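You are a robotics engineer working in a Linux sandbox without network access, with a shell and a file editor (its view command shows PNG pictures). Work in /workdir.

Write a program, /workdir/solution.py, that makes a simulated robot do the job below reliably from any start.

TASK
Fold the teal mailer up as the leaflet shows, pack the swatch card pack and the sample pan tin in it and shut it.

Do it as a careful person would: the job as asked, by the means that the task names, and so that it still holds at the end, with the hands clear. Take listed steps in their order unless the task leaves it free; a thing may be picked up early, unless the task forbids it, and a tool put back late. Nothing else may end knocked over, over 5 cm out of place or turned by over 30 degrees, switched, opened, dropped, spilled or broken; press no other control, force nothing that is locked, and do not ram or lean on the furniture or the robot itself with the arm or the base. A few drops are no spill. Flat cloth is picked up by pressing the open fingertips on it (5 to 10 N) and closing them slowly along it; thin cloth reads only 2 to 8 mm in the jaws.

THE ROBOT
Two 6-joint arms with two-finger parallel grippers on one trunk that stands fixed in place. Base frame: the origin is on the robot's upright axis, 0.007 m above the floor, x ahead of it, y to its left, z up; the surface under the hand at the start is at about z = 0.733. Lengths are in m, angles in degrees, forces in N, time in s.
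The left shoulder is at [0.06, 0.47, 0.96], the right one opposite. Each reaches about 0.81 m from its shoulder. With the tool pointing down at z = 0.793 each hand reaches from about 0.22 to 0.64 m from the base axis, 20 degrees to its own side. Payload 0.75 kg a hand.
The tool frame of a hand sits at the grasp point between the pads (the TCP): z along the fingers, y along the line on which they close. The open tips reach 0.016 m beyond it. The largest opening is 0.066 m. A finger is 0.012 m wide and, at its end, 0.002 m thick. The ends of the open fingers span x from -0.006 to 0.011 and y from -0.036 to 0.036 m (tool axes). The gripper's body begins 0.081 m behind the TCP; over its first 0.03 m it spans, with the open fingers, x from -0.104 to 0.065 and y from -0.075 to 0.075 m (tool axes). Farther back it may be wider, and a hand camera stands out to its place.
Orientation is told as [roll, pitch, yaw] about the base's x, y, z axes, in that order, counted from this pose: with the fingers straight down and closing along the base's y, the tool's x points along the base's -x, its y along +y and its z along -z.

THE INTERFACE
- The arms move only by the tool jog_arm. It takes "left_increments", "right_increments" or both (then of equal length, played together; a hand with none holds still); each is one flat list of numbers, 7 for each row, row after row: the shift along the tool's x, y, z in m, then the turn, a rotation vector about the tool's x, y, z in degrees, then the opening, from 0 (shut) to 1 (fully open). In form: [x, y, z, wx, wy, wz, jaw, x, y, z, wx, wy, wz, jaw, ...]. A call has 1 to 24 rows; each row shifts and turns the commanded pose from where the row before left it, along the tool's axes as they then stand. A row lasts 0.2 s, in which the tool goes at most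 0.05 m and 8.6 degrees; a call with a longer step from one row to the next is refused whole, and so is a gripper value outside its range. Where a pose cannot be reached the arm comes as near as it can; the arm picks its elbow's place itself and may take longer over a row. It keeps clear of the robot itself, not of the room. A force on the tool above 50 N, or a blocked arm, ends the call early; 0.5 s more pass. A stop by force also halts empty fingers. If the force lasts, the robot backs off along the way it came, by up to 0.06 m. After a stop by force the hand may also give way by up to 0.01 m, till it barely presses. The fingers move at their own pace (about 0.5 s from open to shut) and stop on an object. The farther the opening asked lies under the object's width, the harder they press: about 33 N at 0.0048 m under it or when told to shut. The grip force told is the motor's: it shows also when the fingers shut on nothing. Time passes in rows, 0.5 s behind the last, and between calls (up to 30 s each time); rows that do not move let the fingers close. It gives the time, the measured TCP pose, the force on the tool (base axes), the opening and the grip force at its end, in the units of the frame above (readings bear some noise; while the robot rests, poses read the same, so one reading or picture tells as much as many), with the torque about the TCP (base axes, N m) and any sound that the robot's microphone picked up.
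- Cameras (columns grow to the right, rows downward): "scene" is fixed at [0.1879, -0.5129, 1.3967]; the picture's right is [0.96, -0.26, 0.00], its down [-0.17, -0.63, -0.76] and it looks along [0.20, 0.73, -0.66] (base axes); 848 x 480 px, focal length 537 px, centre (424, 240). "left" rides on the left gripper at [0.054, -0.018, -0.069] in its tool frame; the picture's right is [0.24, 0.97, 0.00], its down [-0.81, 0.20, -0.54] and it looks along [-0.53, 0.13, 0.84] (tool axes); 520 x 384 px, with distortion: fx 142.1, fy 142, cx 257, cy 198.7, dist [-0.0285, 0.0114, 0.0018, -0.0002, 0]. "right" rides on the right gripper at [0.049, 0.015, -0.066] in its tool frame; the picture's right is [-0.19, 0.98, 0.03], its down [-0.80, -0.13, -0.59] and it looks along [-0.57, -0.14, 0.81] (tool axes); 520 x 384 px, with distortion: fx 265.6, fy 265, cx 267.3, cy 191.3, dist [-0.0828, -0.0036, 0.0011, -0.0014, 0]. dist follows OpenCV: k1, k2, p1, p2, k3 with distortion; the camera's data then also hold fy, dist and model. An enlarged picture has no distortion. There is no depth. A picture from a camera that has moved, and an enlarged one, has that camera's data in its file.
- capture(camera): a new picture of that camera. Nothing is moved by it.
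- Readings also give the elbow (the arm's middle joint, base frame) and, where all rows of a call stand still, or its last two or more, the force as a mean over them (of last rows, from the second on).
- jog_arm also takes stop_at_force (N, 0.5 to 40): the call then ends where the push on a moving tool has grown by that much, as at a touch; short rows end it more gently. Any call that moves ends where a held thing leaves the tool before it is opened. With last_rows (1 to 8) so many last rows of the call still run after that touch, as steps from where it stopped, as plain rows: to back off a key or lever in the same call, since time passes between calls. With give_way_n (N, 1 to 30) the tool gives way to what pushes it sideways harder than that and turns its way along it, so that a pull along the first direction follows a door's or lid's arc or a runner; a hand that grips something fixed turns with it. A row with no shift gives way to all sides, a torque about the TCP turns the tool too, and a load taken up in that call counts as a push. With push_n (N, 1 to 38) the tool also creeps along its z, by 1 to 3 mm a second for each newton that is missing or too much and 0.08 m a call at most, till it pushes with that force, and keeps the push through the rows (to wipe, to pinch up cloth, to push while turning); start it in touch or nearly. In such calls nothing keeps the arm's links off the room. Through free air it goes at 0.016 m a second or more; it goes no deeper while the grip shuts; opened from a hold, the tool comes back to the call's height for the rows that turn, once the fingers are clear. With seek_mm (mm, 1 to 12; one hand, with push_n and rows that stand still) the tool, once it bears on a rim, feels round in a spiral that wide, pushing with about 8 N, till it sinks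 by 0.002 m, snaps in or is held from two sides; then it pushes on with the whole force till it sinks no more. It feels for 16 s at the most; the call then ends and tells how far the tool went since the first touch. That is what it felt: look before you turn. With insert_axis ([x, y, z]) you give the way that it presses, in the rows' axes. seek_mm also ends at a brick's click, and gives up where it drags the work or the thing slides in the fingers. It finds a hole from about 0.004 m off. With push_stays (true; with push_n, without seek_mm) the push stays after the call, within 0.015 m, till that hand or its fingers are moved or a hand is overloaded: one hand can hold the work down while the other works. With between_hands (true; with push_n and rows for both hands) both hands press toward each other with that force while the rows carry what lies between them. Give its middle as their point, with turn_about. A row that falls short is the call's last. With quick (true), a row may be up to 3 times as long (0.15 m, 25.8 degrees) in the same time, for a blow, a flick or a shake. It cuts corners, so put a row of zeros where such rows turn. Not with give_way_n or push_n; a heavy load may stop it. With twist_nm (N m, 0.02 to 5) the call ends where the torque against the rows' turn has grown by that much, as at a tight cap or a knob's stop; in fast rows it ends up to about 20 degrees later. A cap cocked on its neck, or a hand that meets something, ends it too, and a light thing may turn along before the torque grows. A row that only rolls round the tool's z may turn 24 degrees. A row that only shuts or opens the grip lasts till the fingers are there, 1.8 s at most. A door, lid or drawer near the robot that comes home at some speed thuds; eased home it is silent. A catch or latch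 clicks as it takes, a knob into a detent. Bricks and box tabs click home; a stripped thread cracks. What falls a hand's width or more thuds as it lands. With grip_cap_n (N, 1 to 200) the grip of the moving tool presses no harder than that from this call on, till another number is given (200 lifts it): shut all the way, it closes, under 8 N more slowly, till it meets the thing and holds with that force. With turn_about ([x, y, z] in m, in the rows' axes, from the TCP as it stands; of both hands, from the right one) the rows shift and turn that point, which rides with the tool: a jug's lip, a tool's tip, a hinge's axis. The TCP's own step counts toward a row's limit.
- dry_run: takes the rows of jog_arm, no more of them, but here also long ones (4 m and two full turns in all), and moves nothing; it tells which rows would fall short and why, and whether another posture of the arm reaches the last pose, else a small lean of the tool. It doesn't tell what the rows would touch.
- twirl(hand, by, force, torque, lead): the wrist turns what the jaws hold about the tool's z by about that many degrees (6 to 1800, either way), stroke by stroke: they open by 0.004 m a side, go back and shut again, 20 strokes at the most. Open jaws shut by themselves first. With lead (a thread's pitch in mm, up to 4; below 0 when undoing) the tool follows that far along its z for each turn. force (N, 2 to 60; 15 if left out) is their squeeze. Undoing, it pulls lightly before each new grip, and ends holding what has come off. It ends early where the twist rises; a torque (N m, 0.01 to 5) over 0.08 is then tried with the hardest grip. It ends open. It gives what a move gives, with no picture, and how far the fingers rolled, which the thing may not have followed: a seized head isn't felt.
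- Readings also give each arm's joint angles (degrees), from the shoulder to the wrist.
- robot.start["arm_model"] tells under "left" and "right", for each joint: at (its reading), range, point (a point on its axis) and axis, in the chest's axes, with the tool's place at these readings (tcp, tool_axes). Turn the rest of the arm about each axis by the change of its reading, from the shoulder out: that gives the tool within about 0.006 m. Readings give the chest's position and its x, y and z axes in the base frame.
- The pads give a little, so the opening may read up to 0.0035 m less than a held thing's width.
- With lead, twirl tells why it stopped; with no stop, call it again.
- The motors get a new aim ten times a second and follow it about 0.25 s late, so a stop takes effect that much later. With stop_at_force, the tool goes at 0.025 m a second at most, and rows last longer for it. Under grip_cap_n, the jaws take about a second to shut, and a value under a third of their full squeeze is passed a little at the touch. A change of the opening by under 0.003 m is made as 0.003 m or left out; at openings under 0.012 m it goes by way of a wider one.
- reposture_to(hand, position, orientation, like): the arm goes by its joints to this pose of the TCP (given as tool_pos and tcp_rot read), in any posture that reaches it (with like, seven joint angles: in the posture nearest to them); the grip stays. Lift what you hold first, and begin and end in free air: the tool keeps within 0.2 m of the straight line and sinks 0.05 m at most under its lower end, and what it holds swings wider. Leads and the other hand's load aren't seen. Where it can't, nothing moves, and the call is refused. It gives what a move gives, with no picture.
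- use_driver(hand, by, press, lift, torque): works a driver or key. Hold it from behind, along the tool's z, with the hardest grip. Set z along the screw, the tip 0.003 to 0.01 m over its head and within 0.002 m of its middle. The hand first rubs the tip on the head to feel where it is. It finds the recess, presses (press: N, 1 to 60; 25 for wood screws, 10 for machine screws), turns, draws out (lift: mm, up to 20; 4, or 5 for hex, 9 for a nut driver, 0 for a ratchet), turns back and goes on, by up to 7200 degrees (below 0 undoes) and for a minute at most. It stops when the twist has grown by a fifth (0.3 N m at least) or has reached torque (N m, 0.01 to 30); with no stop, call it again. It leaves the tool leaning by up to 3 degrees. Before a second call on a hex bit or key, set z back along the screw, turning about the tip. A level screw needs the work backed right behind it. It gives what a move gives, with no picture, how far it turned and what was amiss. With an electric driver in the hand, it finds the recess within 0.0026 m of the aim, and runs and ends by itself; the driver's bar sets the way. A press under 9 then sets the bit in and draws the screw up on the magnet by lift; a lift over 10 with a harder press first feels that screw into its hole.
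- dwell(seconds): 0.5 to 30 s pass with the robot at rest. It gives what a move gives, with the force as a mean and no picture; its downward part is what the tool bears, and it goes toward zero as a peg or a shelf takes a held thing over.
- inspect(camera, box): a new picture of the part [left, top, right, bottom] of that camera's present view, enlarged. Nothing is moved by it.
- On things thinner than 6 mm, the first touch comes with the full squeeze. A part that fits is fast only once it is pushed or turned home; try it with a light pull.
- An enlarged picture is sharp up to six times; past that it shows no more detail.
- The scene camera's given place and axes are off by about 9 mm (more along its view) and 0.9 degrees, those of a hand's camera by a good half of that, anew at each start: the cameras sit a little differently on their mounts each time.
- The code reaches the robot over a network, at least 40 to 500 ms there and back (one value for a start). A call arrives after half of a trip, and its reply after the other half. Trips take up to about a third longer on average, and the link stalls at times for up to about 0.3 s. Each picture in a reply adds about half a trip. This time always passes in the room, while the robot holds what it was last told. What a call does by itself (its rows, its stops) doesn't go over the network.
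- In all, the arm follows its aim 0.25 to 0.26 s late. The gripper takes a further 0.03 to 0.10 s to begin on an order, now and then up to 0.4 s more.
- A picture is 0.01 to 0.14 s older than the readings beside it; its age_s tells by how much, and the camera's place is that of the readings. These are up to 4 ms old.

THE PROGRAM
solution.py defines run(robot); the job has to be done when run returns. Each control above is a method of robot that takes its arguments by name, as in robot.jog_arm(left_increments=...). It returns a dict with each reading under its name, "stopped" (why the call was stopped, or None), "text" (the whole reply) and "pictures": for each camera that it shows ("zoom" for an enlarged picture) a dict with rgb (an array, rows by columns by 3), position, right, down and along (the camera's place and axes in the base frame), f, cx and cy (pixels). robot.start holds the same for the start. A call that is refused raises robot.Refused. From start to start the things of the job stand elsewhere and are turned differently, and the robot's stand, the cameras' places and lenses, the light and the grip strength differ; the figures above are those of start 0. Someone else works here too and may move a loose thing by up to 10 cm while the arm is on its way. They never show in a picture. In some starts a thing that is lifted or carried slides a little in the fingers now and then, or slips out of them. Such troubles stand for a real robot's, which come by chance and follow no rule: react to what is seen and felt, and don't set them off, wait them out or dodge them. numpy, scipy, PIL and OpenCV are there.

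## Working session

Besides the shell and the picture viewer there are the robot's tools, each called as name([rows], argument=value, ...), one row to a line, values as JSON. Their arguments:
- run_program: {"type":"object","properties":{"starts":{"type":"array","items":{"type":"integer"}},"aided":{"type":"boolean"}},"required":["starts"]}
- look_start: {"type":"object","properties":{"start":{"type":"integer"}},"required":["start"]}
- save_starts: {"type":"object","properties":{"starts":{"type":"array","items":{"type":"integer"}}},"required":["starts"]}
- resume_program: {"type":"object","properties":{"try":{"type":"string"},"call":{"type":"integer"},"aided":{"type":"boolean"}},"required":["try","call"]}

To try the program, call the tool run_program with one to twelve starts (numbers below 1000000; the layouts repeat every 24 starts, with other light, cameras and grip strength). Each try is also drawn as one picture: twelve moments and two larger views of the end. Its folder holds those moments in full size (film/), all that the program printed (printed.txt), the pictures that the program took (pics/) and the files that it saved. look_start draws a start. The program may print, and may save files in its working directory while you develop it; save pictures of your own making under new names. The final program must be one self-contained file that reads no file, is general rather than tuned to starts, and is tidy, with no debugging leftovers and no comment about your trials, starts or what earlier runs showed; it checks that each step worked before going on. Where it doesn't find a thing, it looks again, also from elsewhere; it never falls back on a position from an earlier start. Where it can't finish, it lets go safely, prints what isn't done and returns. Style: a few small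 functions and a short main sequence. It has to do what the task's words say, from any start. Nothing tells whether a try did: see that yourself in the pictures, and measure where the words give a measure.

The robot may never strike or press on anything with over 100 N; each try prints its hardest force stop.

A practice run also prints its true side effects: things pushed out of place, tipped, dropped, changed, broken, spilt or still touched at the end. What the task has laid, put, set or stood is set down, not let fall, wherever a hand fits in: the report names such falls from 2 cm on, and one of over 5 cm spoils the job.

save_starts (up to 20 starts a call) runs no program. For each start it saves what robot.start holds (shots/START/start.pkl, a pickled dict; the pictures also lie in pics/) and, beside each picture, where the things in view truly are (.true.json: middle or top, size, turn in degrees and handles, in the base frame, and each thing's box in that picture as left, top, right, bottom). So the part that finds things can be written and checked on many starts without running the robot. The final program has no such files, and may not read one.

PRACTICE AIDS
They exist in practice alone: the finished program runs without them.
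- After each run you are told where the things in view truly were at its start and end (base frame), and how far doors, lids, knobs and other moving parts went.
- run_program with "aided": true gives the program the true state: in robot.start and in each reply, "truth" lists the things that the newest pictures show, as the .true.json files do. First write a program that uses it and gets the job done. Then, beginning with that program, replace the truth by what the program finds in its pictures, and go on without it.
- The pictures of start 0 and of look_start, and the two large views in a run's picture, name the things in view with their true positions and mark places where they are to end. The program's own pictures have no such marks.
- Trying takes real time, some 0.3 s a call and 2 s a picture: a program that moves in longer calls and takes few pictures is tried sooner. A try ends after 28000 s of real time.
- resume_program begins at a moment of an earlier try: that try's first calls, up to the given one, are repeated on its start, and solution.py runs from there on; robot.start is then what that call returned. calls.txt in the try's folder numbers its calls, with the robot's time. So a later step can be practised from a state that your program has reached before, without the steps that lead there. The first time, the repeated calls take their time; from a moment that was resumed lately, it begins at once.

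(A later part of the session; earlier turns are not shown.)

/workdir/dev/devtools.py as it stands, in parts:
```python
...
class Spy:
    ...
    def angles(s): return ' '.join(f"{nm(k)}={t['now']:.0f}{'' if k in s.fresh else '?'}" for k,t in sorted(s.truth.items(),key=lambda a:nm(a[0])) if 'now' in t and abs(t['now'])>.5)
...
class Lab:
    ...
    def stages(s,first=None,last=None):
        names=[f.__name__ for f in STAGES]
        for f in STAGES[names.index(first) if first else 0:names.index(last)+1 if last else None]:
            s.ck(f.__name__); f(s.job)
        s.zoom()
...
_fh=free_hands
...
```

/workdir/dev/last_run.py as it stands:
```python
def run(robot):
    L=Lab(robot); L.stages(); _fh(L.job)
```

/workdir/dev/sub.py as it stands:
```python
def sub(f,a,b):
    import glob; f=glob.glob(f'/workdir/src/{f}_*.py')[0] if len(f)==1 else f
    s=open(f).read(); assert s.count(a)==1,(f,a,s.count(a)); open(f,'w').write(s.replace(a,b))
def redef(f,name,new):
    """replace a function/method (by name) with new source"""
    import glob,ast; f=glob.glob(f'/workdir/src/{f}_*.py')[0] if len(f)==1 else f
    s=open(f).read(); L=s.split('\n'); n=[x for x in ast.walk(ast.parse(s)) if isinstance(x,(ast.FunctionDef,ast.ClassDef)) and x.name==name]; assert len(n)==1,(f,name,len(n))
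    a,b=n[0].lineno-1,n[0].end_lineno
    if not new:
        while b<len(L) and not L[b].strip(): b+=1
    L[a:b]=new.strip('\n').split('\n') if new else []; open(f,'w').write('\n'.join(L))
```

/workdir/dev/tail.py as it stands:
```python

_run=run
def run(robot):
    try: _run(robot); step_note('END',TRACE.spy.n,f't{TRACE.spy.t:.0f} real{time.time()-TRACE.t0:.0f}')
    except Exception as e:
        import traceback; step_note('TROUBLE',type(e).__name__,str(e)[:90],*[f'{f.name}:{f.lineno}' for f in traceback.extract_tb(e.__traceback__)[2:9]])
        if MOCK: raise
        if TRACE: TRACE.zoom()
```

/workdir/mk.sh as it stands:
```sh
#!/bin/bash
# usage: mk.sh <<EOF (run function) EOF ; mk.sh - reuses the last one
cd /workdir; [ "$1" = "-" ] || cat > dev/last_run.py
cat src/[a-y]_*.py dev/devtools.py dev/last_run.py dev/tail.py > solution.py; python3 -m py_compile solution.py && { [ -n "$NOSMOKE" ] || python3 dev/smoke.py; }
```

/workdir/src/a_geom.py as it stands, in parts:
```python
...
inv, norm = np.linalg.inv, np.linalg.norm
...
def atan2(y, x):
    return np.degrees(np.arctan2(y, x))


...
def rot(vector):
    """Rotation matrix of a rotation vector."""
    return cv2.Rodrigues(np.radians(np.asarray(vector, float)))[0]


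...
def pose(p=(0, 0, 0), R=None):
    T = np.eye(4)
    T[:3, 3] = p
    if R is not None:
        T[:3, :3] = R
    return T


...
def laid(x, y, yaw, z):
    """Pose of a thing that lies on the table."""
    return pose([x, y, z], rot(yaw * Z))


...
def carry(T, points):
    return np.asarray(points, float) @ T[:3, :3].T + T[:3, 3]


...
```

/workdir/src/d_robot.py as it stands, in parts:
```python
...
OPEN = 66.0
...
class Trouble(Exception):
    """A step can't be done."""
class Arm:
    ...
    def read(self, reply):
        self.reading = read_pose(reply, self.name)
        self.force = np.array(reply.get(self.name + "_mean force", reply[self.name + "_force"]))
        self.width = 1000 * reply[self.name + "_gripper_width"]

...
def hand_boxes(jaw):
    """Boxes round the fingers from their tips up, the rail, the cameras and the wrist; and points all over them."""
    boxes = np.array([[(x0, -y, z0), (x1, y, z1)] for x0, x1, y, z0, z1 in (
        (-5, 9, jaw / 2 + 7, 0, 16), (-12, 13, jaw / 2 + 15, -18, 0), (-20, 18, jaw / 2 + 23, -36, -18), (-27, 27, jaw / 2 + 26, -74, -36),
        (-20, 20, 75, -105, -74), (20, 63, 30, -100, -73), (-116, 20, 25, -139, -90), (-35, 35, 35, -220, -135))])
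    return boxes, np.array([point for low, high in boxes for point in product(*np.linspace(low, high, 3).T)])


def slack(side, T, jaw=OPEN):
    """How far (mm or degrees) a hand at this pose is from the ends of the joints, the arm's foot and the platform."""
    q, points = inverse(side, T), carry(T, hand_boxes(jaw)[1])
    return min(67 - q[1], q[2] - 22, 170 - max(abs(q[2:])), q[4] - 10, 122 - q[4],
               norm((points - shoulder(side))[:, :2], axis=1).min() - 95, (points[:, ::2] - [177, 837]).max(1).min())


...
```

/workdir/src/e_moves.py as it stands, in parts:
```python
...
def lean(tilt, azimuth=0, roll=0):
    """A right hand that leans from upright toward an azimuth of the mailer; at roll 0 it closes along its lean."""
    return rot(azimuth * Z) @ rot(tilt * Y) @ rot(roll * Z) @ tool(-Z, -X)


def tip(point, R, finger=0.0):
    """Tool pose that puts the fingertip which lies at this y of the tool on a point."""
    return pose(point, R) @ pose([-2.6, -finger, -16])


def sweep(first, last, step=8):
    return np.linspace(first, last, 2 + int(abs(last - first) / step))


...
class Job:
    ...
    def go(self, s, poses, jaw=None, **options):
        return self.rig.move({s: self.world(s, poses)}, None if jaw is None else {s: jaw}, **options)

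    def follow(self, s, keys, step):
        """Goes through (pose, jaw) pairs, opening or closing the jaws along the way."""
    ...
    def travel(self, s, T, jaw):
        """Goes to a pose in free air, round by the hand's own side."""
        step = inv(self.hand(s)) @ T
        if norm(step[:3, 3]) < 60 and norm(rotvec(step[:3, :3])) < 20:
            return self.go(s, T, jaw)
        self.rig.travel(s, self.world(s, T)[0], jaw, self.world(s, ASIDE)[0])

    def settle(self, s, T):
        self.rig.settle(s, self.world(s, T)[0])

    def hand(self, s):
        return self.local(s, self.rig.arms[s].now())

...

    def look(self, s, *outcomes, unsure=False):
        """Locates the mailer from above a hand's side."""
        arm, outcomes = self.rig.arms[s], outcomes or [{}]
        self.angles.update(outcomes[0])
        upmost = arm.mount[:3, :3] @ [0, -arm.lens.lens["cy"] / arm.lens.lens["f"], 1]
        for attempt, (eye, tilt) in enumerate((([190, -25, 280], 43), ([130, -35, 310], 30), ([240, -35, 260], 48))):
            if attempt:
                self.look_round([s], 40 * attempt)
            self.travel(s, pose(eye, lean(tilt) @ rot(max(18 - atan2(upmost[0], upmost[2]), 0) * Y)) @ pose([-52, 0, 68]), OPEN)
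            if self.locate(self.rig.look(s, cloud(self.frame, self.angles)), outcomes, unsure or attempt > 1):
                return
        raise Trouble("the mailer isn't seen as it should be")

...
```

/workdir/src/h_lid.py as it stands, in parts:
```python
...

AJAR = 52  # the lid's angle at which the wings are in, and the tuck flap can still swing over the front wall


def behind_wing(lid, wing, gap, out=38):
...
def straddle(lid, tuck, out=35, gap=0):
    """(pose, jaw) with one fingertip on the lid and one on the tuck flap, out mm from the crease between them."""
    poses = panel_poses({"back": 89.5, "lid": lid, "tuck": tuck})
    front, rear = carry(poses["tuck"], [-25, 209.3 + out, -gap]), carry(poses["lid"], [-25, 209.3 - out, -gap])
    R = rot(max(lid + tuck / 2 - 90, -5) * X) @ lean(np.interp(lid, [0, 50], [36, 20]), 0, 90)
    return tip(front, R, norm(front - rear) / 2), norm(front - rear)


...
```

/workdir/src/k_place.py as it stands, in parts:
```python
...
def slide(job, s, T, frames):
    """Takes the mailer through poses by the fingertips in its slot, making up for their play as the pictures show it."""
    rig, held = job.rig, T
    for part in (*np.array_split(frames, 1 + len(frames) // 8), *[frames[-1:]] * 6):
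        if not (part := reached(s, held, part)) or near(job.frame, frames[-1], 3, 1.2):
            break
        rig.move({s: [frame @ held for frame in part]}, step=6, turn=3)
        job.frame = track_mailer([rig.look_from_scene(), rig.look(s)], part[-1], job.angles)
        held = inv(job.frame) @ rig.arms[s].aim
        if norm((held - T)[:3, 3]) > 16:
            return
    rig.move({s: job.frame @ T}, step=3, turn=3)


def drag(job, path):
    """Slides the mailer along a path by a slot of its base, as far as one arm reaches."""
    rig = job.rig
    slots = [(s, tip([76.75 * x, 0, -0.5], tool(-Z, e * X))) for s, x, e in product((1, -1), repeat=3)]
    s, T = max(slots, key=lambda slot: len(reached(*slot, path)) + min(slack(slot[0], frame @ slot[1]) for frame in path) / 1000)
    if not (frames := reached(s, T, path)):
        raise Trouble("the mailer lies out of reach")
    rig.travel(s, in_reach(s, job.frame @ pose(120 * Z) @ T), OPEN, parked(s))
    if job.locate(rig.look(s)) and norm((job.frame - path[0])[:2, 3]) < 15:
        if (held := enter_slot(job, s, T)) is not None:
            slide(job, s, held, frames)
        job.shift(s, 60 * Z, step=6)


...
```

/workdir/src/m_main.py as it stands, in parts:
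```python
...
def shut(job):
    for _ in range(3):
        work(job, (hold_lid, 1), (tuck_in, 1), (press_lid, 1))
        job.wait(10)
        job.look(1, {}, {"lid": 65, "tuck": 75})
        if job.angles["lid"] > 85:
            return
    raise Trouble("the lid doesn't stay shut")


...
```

View /tmp/fin.png

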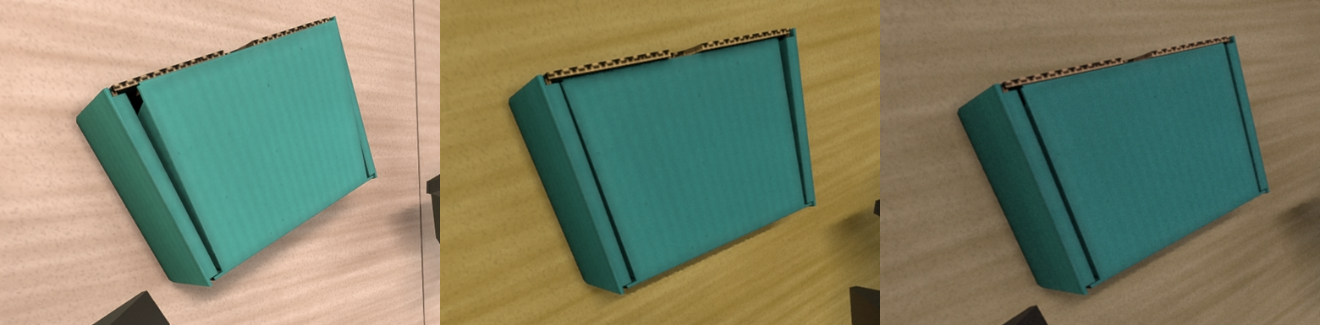

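```bash
cd /workdir; sed -n '105,137p' src/c_vision.py; sed -n '114,140p' src/b_model.py; cat > /tmp/v.py <<'E'
exec(open('/workdir/dev/env.py').read())
for eye,tilt in(([190,-25,280],43),([260,-25,150],68),([270,-25,130],72),([280,-25,120],75),([260,-40,150],68),([250,-60,140],70)):
    out=[]
    for x,y,yaw in((378,-20,-84),(398,20,-96),(370,20,-84),(398,-20,-90)):
        for extra in(0,8):
            T=laid(x,y,yaw,735)@pose(eye,lean(tilt)@rot(extra*Y))@pose([-52,0,68])
            pts=carry(inv(laid(x,y,yaw,735))@T,hand_boxes(OPEN)[1])
            out.append(round(slack(1,T)))
    print(eye,tilt,out,'minz',pts[:,2].min().round(),'minx',pts[:,0].min().round())
E
python /tmp/v.py
```

```text
        return None
    return fit, inv(result.jac.T @ result.jac + 1e-6 * np.eye(6))


def match_edges(view, poses, reach):
    """Seeks the edges of the mailer (poses: its panels' in the camera's frame) within reach pixels.

    Gives (panels, points, pixels, image normals) of those found, how far off each was, and how many were missed."""
    panels, points, along, out = visible_edges(poses)
    uv, across, offsets, colours, seen = view.profiles(fold(poses, panels, points), along, out, reach + 4)
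    grid = np.clip(uv[:, None] + across[:, None] * offsets[:, None], -10, 2000).astype(np.float32)
    card = cv2.remap(view.card, grid[..., 0], grid[..., 1], cv2.INTER_NEAREST)
    ends = card[:, 6:-10] - card[:, 7:-9] == 2
    rows, k = np.arange(len(uv)), 8 + np.where(ends, abs(offsets[8:-8]), np.inf).argmin(1)
    seen &= card[:, abs(offsets) <= 2].all(1) & (norm(uv - view.size / 2, axis=1) < 1.2 * view.lens["f"])
    found = seen & ends.any(1)
    window = colours[rows[:, None], k[:, None] + np.arange(-6, 5)]
    step = window[:, :1] - window[:, -1:]
    share = np.clip(((window - window[:, -1:]) * step).sum(2) / ((step ** 2).sum(2) + 1), 0, 1)
    shift = offsets[k] - 3.25 + 0.5 * share.sum(1)
    return (panels[found], points[found], (uv + across * shift[:, None])[found], across[found]), shift[found], (seen & ~found).sum()


def coverage(view, corners):
    """How many more pixels of the mailer's silhouette (corners: its panels' in the camera's frame) are teal than are not."""
    uv = np.int32(np.clip(view.pixels(corners)[0] + 0.5, -3000, 3000))
    low, high = np.clip([uv.min(0), uv.max(0)], 0, view.size - 1)
    card = view.card[low[1]:high[1] + 1, low[0]:high[0] + 1]
    mask = np.zeros(card.shape, np.uint8)
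    for k in range(len(PANELS)):
        cv2.fillPoly(mask, [np.int32(uv[CORNER_PANELS == k] - low)], 1)
    return (mask * card).sum()

def cast(poses, rays):
    """How far along rays from the origin the mailer is first met, and whether it is teal there."""
    depth, teal = np.full(len(rays), np.inf), np.zeros(len(rays), bool)
    for k, back in enumerate(inv(poses)):
        eye, way = back[:3, 3], rays @ back[:3, :3].T
        enter, leave = np.sort((np.array([[0], [CARD]]) - eye[2]) / (way[:, 2] + 1e-9), 0)
        t = np.array([enter, np.clip(1.01, enter, leave), leave])
        met = panel_at(eye + t[..., None] * way)
        t = np.where((met == k + 1) & (t > 0), t, np.inf).min(0)
        teal, depth = np.where(t < depth, met[0] > 0, teal), np.minimum(t, depth)
    return depth, teal


def visible_edges(poses):
    """Where teal is seen to end from the origin: the panels, the points on the flat blank, and the ways along and out."""
    at = fold(poses, EDGE_PANELS, EDGE_POINTS)
    along = fold(poses, EDGE_PANELS, EDGE_POINTS + np.cross(Z, EDGE_NORMALS)) - at
    out = np.cross(at, along)
    out /= norm(out, axis=1, keepdims=True)
    depth, teal = (v.reshape(4, -1) for v in cast(poses, np.vstack([at + d * out for d in (-2, -0.3, 0.3, 2)])))
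    seen = (depth[1:3].min(0) > 0.985) & (teal[0] == teal[1]) & (teal[1] != teal[2]) & (teal[2] == teal[3])
    return EDGE_PANELS[seen], EDGE_POINTS[seen], along[seen], np.where(teal[:1].T, out, -out)[seen]


[190, -25, 280] 43 [50, 48, 36, 45, 47, 46, 45, 49] minz 186.0 minx 99.0
[260, -25, 150] 68 [33, 31, 39, 36, 33, 31, 36, 33] minz 76.0 minx 161.0
[270, -25, 130] 72 [29, 27, 34, 32, 29, 27, 31, 29] minz 57.0 minx 171.0
[280, -25, 120] 75 [26, 24, 31, 29, 26, 24, 28, 26] minz 46.0 minx 182.0
[260, -40, 150] 68 [35, 33, 40, 38, 35, 32, 37, 35] minz 76.0 minx 161.0
[250, -60, 140] 70 [35, 32, 39, 36, 34, 32, 36, 34] minz 67.0 minx 151.0
```

```bash
cd /workdir; cat > /tmp/e.py <<'E'
exec(open('dev/sub.py').read())
sub('k',"step=6, turn=3)\n        job.frame = track","step=6, turn=3, stop_at_force=30)\n        job.frame = track")
sub('k',"            slide(job, s, held, frames)\n","            with suppress(Trouble):  # the fingertips may jam on the table\n                slide(job, s, held, frames)\n")
sub('e','''    def look(self, s, *outcomes, unsure=False):
        """Locates the mailer from above a hand's side."""''','''    def look(self, s, *outcomes, unsure=False, lower=0):
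        """Locates the mailer from above a hand's side, or from so many degrees lower."""''')
sub('e','''            self.travel(s, pose(eye, lean(tilt) @ rot(max(18 - atan2(upmost[0], upmost[2]), 0) * Y)) @ pose([-52, 0, 68]), OPEN)
''','''            R = lean(tilt + lower) @ rot(max(18 - atan2(upmost[0], upmost[2]), 0) * Y)
            self.travel(s, pose(rot(lower * Y) @ eye, R) @ pose([-52, 0, 68]), OPEN)
''')
sub('m','''job.look(1, {}, {"lid": 65, "tuck": 75})
        if job.angles["lid"] > 85:''','''job.look(1, {"lid": 90}, {"lid": 65, "tuck": 75}, lower=28)
        if job.angles["lid"] > 86:''')
s=open('src/h_lid.py').read().replace('124','TUCKED').replace("over the front wall\n","over the front wall\nTUCKED = 116  # the flap's angle for that; bent farther, it would keep too little spring to hold the lid shut\n",1)
open('src/h_lid.py','w').write(s)
E
python /tmp/e.py; ls shots | tr '\n' ' '
```

```text
0 1 10 11 12 13 14 15 16 17 18 19 2 20 21 22 23 24 25 26 27 29 3 31 33 34 35 37 39 4 40 41 42 43 44 46 48 5 50 53 6 61 63 64 66 68 7 74 8 9 
```

save_starts(starts=[139])

```text
shots/139: start.pkl, pics/000_scene.true.json, pics/000_right.true.json, pics/000_left.true.json
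```

```bash
cd /workdir; ./mk.sh <<'E' 2>&1 | tail -5
def run(robot):
    L=Lab(robot,'073_start139/shut'); L.stages('shut'); _fh(L.job)
E
```

```text
smoke ok 36
```

resume_program(try="073_start139", call=757, aided=true)

```text
start 139: the program ran to its end; ended at 2552 s after 42 calls; force stops 2, the hardest at 59 N; side effects: none; picture: runs/075_start139/film.png
truly, at the start (base frame, m): teal mailer middle [0.337, -0.177, 0.738], turned -93.0 degrees; swatch card pack middle [0.353, -0.456, 0.745], turned -44.0 degrees; teal mailer inside top [0.341, -0.177, 0.739], turned -93.0 degrees; sample pan tin middle [0.499, 0.104, 0.746], turned -135.0 degrees; teal mailer right inner wall middle [0.329, -0.353, 0.738], turned to -0.0 degrees (shut 90.0, open 0.0); teal mailer right back ear middle [0.412, -0.283, 0.738], turned to 0.0 degrees (shut 90.0, open 0.0); teal mailer right wall top middle [0.331, -0.322, 0.738], turned to -0.0 degrees (shut 90.0, open 0.0); teal mailer right lid wing middle [0.493, -0.277, 0.738], turned to 0.0 degrees (shut 90.0, open 0.0); teal mailer right outer wall middle [0.332, -0.289, 0.738], turned to -0.0 degrees (shut 90.0, open 0.0); teal mailer right front ear middle [0.253, -0.276, 0.738], turned to -0.0 degrees (shut 90.0, open 0.0); teal mailer back wall middle [0.418, -0.181, 0.738], turned to -0.0 degrees (shut 90.0, open 0.0); teal mailer lid middle [0.496, -0.184, 0.738], turned to -0.0 degrees (shut 90.0, open 0.0); teal mailer tuck flap middle [0.571, -0.187, 0.738], turned to -0.0 degrees (shut 90.0, open 0.0); teal mailer front wall middle [0.257, -0.174, 0.738], turned to 0.0 degrees (shut 90.0, open 0.0); teal mailer left lid wing middle [0.501, -0.091, 0.738], turned to 0.0 degrees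 (shut 90.0, open 0.0); teal mailer left back ear middle [0.42, -0.078, 0.738], turned to 0.0 degrees (shut 90.0, open 0.0)
truly, at the end (base frame, m): teal mailer middle [0.387, 0.005, 0.738], turned -88.0 degrees; teal mailer inside top [0.391, 0.005, 0.739], turned -88.0 degrees; sample pan tin middle [0.393, -0.026, 0.749], turned 179.0 degrees; teal mailer left wall top middle [0.384, 0.085, 0.796], turned to 90.1 degrees (shut 90.0, open 0.0); teal mailer right wall top middle [0.39, -0.076, 0.796], turned to 89.6 degrees (shut 90.0, open 0.0); teal mailer left outer wall middle [0.384, 0.088, 0.767], turned to 89.5 degrees (shut 90.0, open 0.0); teal mailer left inner wall middle [0.384, 0.081, 0.767], turned to 89.2 degrees (shut 90.0, open 0.0); teal mailer right front ear middle [0.361, -0.077, 0.765], turned to 89.4 degrees (shut 90.0, open 0.0); teal mailer left lid wing middle [0.385, 0.076, 0.772], turned to 90.1 degrees (shut 90.0, open 0.0); teal mailer right outer wall middle [0.39, -0.079, 0.767], turned to 89.5 degrees (shut 90.0, open 0.0); teal mailer right lid wing middle [0.391, -0.068, 0.772], turned to 88.9 degrees (shut 90.0, open 0.0)
truly, parts that move: teal mailer right inner wall turns from 90 (shut) to 0 (open) degrees: -0 at the start, -0 to 111 on the way, 89.7 at the end; teal mailer right back ear turns from 90 (shut) to 0 (open) degrees: 0 at the start, -13.3 to 141 on the way, 89.4 at the end; teal mailer right wall top turns from 90 (shut) to 0 (open) degrees: -0 at the start, -0 to 89.8 on the way, 89.6 at the end; teal mailer right lid wing turns from 90 (shut) to 0 (open) degrees: 0 at the start, 0 to 148.5 on the way, 88.9 at the end; teal mailer right outer wall turns from 90 (shut) to 0 (open) degrees: -0 at the start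, -3.5 to 91 on the way, 89.5 at the end; teal mailer right front ear turns from 90 (shut) to 0 (open) degrees: -0 at the start, -13.8 to 144.5 on the way, 89.4 at the end; teal mailer back wall turns from 90 (shut) to 0 (open) degrees: -0 at the start, -0.1 to 91.3 on the way, 91.1 at the end; teal mailer lid turns from 90 (shut) to 0 (open) degrees: -0 at the start, -1.5 to 91.5 on the way, 91.5 at the end
```

```bash
cd /workdir; ls runs | tail -3; cat runs/075_start139/steps.txt | cut -c1-160; ./lx 075 139 775 790 150; ls runs/075_start139/pics | tail -4
```

```text
073_start4
073_start5
075_start139
CK shut 758 t2385
761 work L q90 d [2 1 0] front=89 back=90 tuck=62 Rfe=89 Rbe=89 Rwin=88 Rout=90 Rtop=90 Rinn=90 Lfe=89 Lbe=89 Lwin=90 Lout=90 Ltop=90 Linn=89
769 work L q85 d [1 2 0] lid=49 tuck=76
790 run R q84/86 d [0 2 0] lid=92 tuck=88(-13)
END 799 t2552 real162
775 L(-50 57 50) e(-2 0 -1) F(7 11 -4) w0 box(-1 -3 0 y1 t0) tuck=77
776 R(-25 -17 95) e(-2 -3 3) F(-8 4 1) w39 box(-2 -3 0 y1 t0) tuck=117
777 R(-25 -25 68) e(-3 -2 4) F(1 -2 9) w38 box(-3 -1 0 y1 t0) lid=70
778 R(-25 -44 79) e(-1 2 1) F(7 -6 3) w63 box(-1 -9 0 y1 t0) lid=72 tuck=102
779 L(-140 67 70) e(-3 0 -1) F(5 9 -4) w0 box(-1 -9 0 y1 t0) 
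780 [press_lid] R(-25 -48 53) e(-2 2 6) F(-9 5 1) w66 box(-2 -8 0 y1 t0) lid=92 tuck=88
782 [let_go] R(-25 -27 172) e(-1 0 -1) F(1 -2 -5) w66 box(-2 -9 0 y1 t0) 
783 R(-25 -27 172) e(0 0 -1) F(1 -1 -5) w66 box(-2 -9 0 y1 t0) 
784 R(125 -27 172) e(1 1 0) F(-7 7 0) w66 box(-2 -9 0 y1 t0) 
786 R(240 -10 110) e(1 0 -1) F(-3 5 -2) w66 box(-2 -9 0 y1 t0) 
789 [shut] R(213 9 128) e(-1 -4 -3) F(0 -1 3) w66 box(-2 -9 0 y1 t0) 
862_scene.json
862_scene.png
863_zoom.json
863_zoom.png
```

```bash
cd /workdir; ./mk.sh <<'E' 2>&1 | tail -5
TUCKED=124
def run(robot):
    L=Lab(robot,'073_start139/shut'); L.stages('shut'); _fh(L.job)
E
```

```text
smoke ok 36
```

resume_program(try="073_start139", call=757, aided=true)

```text
start 139: the program ran to its end; ended at 3223 s after 234 calls; force stops 0; side effects: none; picture: runs/076_start139/film.png
truly, at the start (base frame, m): teal mailer middle [0.337, -0.177, 0.738], turned -93.0 degrees; swatch card pack middle [0.353, -0.456, 0.745], turned -44.0 degrees; teal mailer inside top [0.341, -0.177, 0.739], turned -93.0 degrees; sample pan tin middle [0.499, 0.104, 0.746], turned -135.0 degrees; teal mailer right inner wall middle [0.329, -0.353, 0.738], turned to -0.0 degrees (shut 90.0, open 0.0); teal mailer right back ear middle [0.412, -0.283, 0.738], turned to 0.0 degrees (shut 90.0, open 0.0); teal mailer right wall top middle [0.331, -0.322, 0.738], turned to -0.0 degrees (shut 90.0, open 0.0); teal mailer right lid wing middle [0.493, -0.277, 0.738], turned to 0.0 degrees (shut 90.0, open 0.0); teal mailer right outer wall middle [0.332, -0.289, 0.738], turned to -0.0 degrees (shut 90.0, open 0.0); teal mailer right front ear middle [0.253, -0.276, 0.738], turned to -0.0 degrees (shut 90.0, open 0.0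); teal mailer back wall middle [0.418, -0.181, 0.738], turned to -0.0 degrees (shut 90.0, open 0.0); teal mailer lid middle [0.496, -0.184, 0.738], turned to -0.0 degrees (shut 90.0, open 0.0); teal mailer tuck flap middle [0.571, -0.187, 0.738], turned to -0.0 degrees (shut 90.0, open 0.0); teal mailer front wall middle [0.257, -0.174, 0.738], turned to 0.0 degrees (shut 90.0, open 0.0); teal mailer left lid wing middle [0.501, -0.091, 0.738], turned to 0.0 degrees (shut 90.0, open 0.0); teal mailer left back ear middle [0.42, -0.078, 0.738], turned to 0.0 degrees (shut 90.0, open 0.0)
truly, at the end (base frame, m): teal mailer middle [0.387, 0.006, 0.738], turned -88.0 degrees; teal mailer right wall top middle [0.39, -0.074, 0.796], turned to 89.5 degrees (shut 90.0, open 0.0); teal mailer left wall top middle [0.385, 0.086, 0.796], turned to 90.1 degrees (shut 90.0, open 0.0); teal mailer right outer wall middle [0.39, -0.078, 0.767], turned to 89.5 degrees (shut 90.0, open 0.0); teal mailer right lid wing middle [0.388, -0.067, 0.782], turned to 88.7 degrees (shut 90.0, open 0.0); teal mailer left lid wing middle [0.383, 0.078, 0.782], turned to 90.1 degrees (shut 90.0, open 0.0); teal mailer right front ear middle [0.361, -0.075, 0.765], turned to 89.4 degrees (shut 90.0, open 0.0); teal mailer left outer wall middle [0.384, 0.089, 0.767], turned to 89.5 degrees (shut 90.0, open 0.0); teal mailer left inner wall middle [0.385, 0.082, 0.767], turned to 89.2 degrees (shut 90.0, open 0.0); teal mailer lid middle [0.388, 0.006, 0.802], turned to 81.3 degrees (shut 90.0, open 0.0); teal mailer tuck flap middle [0.339, 0.004, 0.784], turned to 97.0 degrees (shut 90.0, open 0.0); teal mailer back wall middle [0.438, 0.008, 0.767], turned to 90.8 degrees (shut 90.0, open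 0.0); teal mailer front wall middle [0.335, 0.004, 0.766], turned to 89.3 degrees (shut 90.0, open 0.0); mailer leaflet middle [0.739, -0.116, 0.869], turned -98.0 degrees
truly, parts that move: teal mailer right inner wall turns from 90 (shut) to 0 (open) degrees: -0 at the start, -0 to 89.7 on the way, 89.7 at the end; teal mailer right back ear turns from 90 (shut) to 0 (open) degrees: 0 at the start, 0 to 89.4 on the way, 89.4 at the end; teal mailer right wall top turns from 90 (shut) to 0 (open) degrees: -0 at the start, -0 to 89.6 on the way, 89.5 at the end; teal mailer right lid wing turns from 90 (shut) to 0 (open) degrees: 0 at the start, 0 to 88.9 on the way, 88.7 at the end; teal mailer right outer wall turns from 90 (shut) to 0 (open) degrees: -0 at the start, -0 to 89.5 on the way, 89.5 at the end; teal mailer right front ear turns from 90 (shut) to 0 (open) degrees: -0 at the start, -0 to 89.4 on the way, 89.4 at the end; teal mailer back wall turns from 90 (shut) to 0 (open) degrees: -0 at the start, -0 to 91.3 on the way, 90.8 at the end; teal mailer lid turns from 90 (shut) to 0 (open) degrees: -0 at the start, -0.6 to 91.5 on the way, 81.3 at the end
```

```bash
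cd /workdir; d=$(ls -d runs/*_start139 | tail -1); echo $d; tail -n +3 $d/steps.txt | cut -c1-160; grep 'lid=\|tuck=' $d/log.txt | grep -v '^#' | tail -n +3 | cut -c1-130 | head -30
```

```text
runs/076_start139
769 work L q84 d [2 2 0] lid=50 tuck=73
790 run R q68/79 d [0 4 -1] lid=81 tuck=97(-22)
796 work L q68 d [2 2 -1] tuck=97(-22)
805 work round [387 3 -86] err [3 6 1]
808 work L q64 tuck=97(-22)
817 work round [386 2 -86] err [4 5 1]
820 work L q63 d [2 1 0] lid=81(+11) tuck=97(-22)
820 free_hands the mailer isn't seen as it should be @work:1558 hold_lid:1511
838 shut round [390 5 -87] err [1 9 0]
841 shut L q86 d [4 3 -1] tuck=97(-22) Rtop=90(+4)
844 work L q67 d [4 3 0] tuck=97(-22)
853 work round [387 1 -86] err [4 6 1]
856 work L q56 tuck=97(-22)
865 work round [386 1 -87] err [4 5 0]
868 work L q64 d [2 1 0] lid=81(+10) tuck=97(-22)
868 free_hands the mailer isn't seen as it should be @work:1558 hold_lid:1511
886 shut round [389 3 -88] err [2 8 -1]
889 shut L q79 d [3 2 0] lid=81(+5) tuck=97(-18) Rfe=89(-5) Rtop=90(+7)
892 work L q86 d [3 2 0] lid=81(+7) tuck=97(-18)
899 work L q82 d [3 2 0] lid=81(+7) tuck=97(-18)
910 run R q84/81 d [0 2 -1] tuck=97(-9)
914 work L q86 d [2 2 0] tuck=97(-9)
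921 work L q59 d [2 2 0] lid=81(+10) tuck=97(-24)
930 work round [389 5 -85] err [3 7 3]
933 work L q56 d [2 2 0] tuck=97(-24)
942 work round [389 3 -86] err [5 7 2]
945 work L q63 d [2 2 -1] tuck=97(-24) Rfe=89(-5) Rtop=90(+7) Lfe=89(-7)
945 free_hands the mailer isn't seen as it should be @work:1558 hold_lid:1519
965 shut round [393 6 -88] err [2 11 0]
968 shut L q87 d [4 3 0] lid=81(+5) tuck=97(-16) Rfe=89(-4) Rtop=90(+6)
971 work L q84 d [4 4 0] lid=81(+6) tuck=97(-17)
978 work L q85 d [4 4 0] lid=81(+7) tuck=97(-19)
989 run R q85/85 d [1 3 -1] tuck=97(-22)
TROUBLE Trouble the lid doesn't stay shut stages:1694 shut:1597
767 R(-25 -27 101) e(-1 0 4) F(0 -1 5) w56 box(-1 1 0 y0 t0) lid=50 tuck=73
776 R(-25 -14 94) e(-3 -3 3) F(-7 2 -1) w35 box(-3 -2 0 y1 t0) tuck=124
777 R(-25 -22 68) e(-3 -3 2) F(0 -1 7) w34 box(-3 0 0 y1 t0) lid=72
778 R(-25 -44 79) e(-1 1 2) F(7 -5 2) w64 box(-2 -12 0 y2 t0) lid=70 tuck=103
780 [press_lid] R(-25 -48 53) e(-3 1 6) F(-8 5 1) w64 box(-3 -11 0 y2 t0) lid=92 tuck=88
782 [let_go] R(-25 -27 172) e(0 1 -2) F(0 -1 -4) w64 box(-2 -12 0 y2 t0) lid=81 tuck=97
900 [press_lid] R(-25 -48 53) e(0 5 6) F(-7 6 0) w64 box(-6 0 0 y0 t0) lid=92 tuck=88
902 [let_go] R(-25 -27 172) e(1 1 1) F(1 -1 -4) w64 box(-5 -1 0 y0 t0) lid=81 tuck=97
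979 [press_lid] R(-25 -48 53) e(0 3 6) F(-9 6 0) w64 box(-6 -2 0 y0 t0) lid=92 tuck=88
981 [let_go] R(-25 -27 172) e(0 0 2) F(0 -1 -4) w64 box(-5 -3 0 y0 t0) lid=81 tuck=97
```

```bash
cd /workdir; cat > /tmp/e.py <<'E'
exec(open('dev/sub.py').read())
sub('h',"TUCKED = 116  # the flap's angle for that; bent farther, it would keep too little spring to hold the lid shut","TUCKED = 113, 120  # the flap's angles to try for that: the less it is bent, the more spring it keeps to hold the lid shut")
redef('h','tuck_in','''def dip_tuck(job, s, angle):
    """Squeezes the tuck flap to an angle and lowers it. Raises it again unless it has gone in behind the front wall."""
    job.follow(s, [straddle(AJAR, tuck) for tuck in sweep(75, angle)], step=2)
    job.follow(s, [straddle(lid, angle) for lid in sweep(AJAR, 73)], step=2)
    if (job.hand(s) - straddle(73, angle)[0])[2, 3] < 13:
        return True
    job.follow(s, [straddle(AJAR, angle), straddle(AJAR, 75)], step=3)
    return False


def tuck_in(job, s):
    """Puts the tuck flap in behind the front wall, while the other hand backs the mailer."""
    if job.angles["lid"] > 68:
        return True
    behind = tip([50, 57, 50], lean(30, 26, 145))
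    job.travel(-s, pose([90, 10, 20]) @ behind, 0)
    job.settle(-s, pose(10 * Y) @ behind)
    job.go(-s, behind, step=2)
    if not any(dip_tuck(job, s, angle) for angle in TUCKED):
        raise Trouble("the tuck flap didn't go in behind the front wall")
    job.follow(s, [straddle(75, tuck, 33) for tuck in sweep(100, 30)], step=3)
    job.go(-s, [pose(10 * Y) @ behind, pose([90, 10, 20]) @ behind])
    job.angles.update(lid=75, tuck=90)
    return True
''')
E
python /tmp/e.py; ./mk.sh <<'E' 2>&1 | tail -5
TUCKED=101,105,109,113
def run(robot):
    L=Lab(robot,'073_start139/shut'); L.stages('shut'); _fh(L.job)
E
```

```text
smoke ok 36
```

resume_program(try="073_start139", call=757, aided=true)

```text
start 139: the program ran to its end; ended at 2579 s after 49 calls; force stops 0; side effects: none; picture: runs/077_start139/film.png
truly, at the start (base frame, m): teal mailer middle [0.337, -0.177, 0.738], turned -93.0 degrees; swatch card pack middle [0.353, -0.456, 0.745], turned -44.0 degrees; teal mailer inside top [0.341, -0.177, 0.739], turned -93.0 degrees; sample pan tin middle [0.499, 0.104, 0.746], turned -135.0 degrees; teal mailer right inner wall middle [0.329, -0.353, 0.738], turned to -0.0 degrees (shut 90.0, open 0.0); teal mailer right back ear middle [0.412, -0.283, 0.738], turned to 0.0 degrees (shut 90.0, open 0.0); teal mailer right wall top middle [0.331, -0.322, 0.738], turned to -0.0 degrees (shut 90.0, open 0.0); teal mailer right lid wing middle [0.493, -0.277, 0.738], turned to 0.0 degrees (shut 90.0, open 0.0); teal mailer right outer wall middle [0.332, -0.289, 0.738], turned to -0.0 degrees (shut 90.0, open 0.0); teal mailer right front ear middle [0.253, -0.276, 0.738], turned to -0.0 degrees (shut 90.0, open 0.0); teal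 mailer back wall middle [0.418, -0.181, 0.738], turned to -0.0 degrees (shut 90.0, open 0.0); teal mailer lid middle [0.496, -0.184, 0.738], turned to -0.0 degrees (shut 90.0, open 0.0); teal mailer tuck flap middle [0.571, -0.187, 0.738], turned to -0.0 degrees (shut 90.0, open 0.0); teal mailer front wall middle [0.257, -0.174, 0.738], turned to 0.0 degrees (shut 90.0, open 0.0); teal mailer left lid wing middle [0.501, -0.091, 0.738], turned to 0.0 degrees (shut 90.0, open 0.0); teal mailer left back ear middle [0.42, -0.078, 0.738], turned to 0.0 degrees (shut 90.0, open 0.0)
truly, at the end (base frame, m): teal mailer middle [0.395, 0.004, 0.738], turned -86.0 degrees; swatch card pack middle [0.402, 0.028, 0.748], turned -176.0 degrees; teal mailer inside top [0.399, 0.004, 0.739], turned -86.0 degrees; sample pan tin middle [0.406, -0.024, 0.749], turned 179.0 degrees; teal mailer left wall top middle [0.389, 0.084, 0.796], turned to 90.1 degrees (shut 90.0, open 0.0); teal mailer right wall top middle [0.4, -0.077, 0.796], turned to 89.6 degrees (shut 90.0, open 0.0); teal mailer left outer wall middle [0.389, 0.087, 0.767], turned to 89.5 degrees (shut 90.0, open 0.0); teal mailer left inner wall middle [0.39, 0.08, 0.767], turned to 89.2 degrees (shut 90.0, open 0.0); teal mailer left lid wing middle [0.391, 0.075, 0.772], turned to 90.1 degrees (shut 90.0, open 0.0); teal mailer right front ear middle [0.371, -0.078, 0.765], turned to 89.4 degrees (shut 90.0, open 0.0); teal mailer right outer wall middle [0.401, -0.08, 0.767], turned to 89.5 degrees (shut 90.0, open 0.0); teal mailer right inner wall middle [0.4, -0.073, 0.767], turned to 89.7 degrees (shut 90.0, open 0.0); teal mailer right lid wing middle [0.401, -0.069, 0.772], turned to 88.9 degrees (shut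 90.0, open 0.0)
truly, parts that move: teal mailer right inner wall turns from 90 (shut) to 0 (open) degrees: -0 at the start, -0 to 89.7 on the way, 89.7 at the end; teal mailer right back ear turns from 90 (shut) to 0 (open) degrees: 0 at the start, 0 to 89.4 on the way, 89.4 at the end; teal mailer right wall top turns from 90 (shut) to 0 (open) degrees: -0 at the start, -0 to 89.6 on the way, 89.6 at the end; teal mailer right lid wing turns from 90 (shut) to 0 (open) degrees: 0 at the start, 0 to 88.9 on the way, 88.9 at the end; teal mailer right outer wall turns from 90 (shut) to 0 (open) degrees: -0 at the start, -0 to 89.5 on the way, 89.5 at the end; teal mailer right front ear turns from 90 (shut) to 0 (open) degrees: -0 at the start, -0 to 89.4 on the way, 89.4 at the end; teal mailer back wall turns from 90 (shut) to 0 (open) degrees: -0 at the start, -0 to 91.3 on the way, 91.1 at the end; teal mailer lid turns from 90 (shut) to 0 (open) degrees: -0 at the start, -0.6 to 91.5 on the way, 91.5 at the end
```

```bash
cd /workdir; d=$(ls -d runs/*_start139 | tail -1); echo $d; tail -n +3 $d/steps.txt | cut -c1-160 | head -20; grep 'lid=\|tuck=' $d/log.txt | grep -v '^#' | tail -n +3 | cut -c1-130 | head -30
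```

```text
runs/077_start139
769 work L q86 d [2 1 -1] lid=52 tuck=67
797 run R q84/85 d [1 2 -1] lid=92 tuck=88(-13)
END 806 t2578 real233
767 R(-25 -27 101) e(-1 -1 4) F(1 -2 3) w56 box(-2 4 0 y0 t0) lid=52 tuck=67
776 [dip_tuck] R(-25 -21 96) e(-1 -2 2) F(-10 5 1) w48 box(-2 -1 0 y1 t0) tuck=99
777 R(-25 -29 68) e(-6 1 17) F(1 -2 15) w46 box(-5 -1 0 y0 t0) front=91 lid=58 tuck=106
778 R(-25 -27 102) e(-1 0 1) F(8 -6 2) w58 box(0 0 0 y3 t0) front=90 lid=50 tuck=78
779 R(-25 -20 96) e(-1 -2 2) F(-9 5 -1) w45 box(-1 0 0 y3 t0) lid=53 tuck=102
780 R(-25 -28 68) e(-7 2 16) F(0 -2 14) w46 box(-5 2 0 y2 t0) front=91 lid=58 tuck=107
782 R(-25 -27 102) e(-3 2 2) F(9 -6 2) w58 box(-2 2 0 y3 t0) front=90 lid=49 tuck=78
783 R(-25 -19 95) e(-4 -2 4) F(-8 3 0) w44 box(-2 1 0 y3 t0) lid=51 tuck=104
784 R(-25 -27 68) e(-6 -1 7) F(0 -1 8) w42 box(-4 4 0 y3 t0) lid=68 tuck=106
785 [tuck_in] R(-25 -44 79) e(-2 2 4) F(9 -7 3) w63 box(-2 -5 0 y5 t0) lid=70 tuck=102
787 [press_lid] R(-25 -48 53) e(-3 1 6) F(-9 6 -1) w66 box(-3 -4 0 y5 t0) lid=92 tuck=88
```

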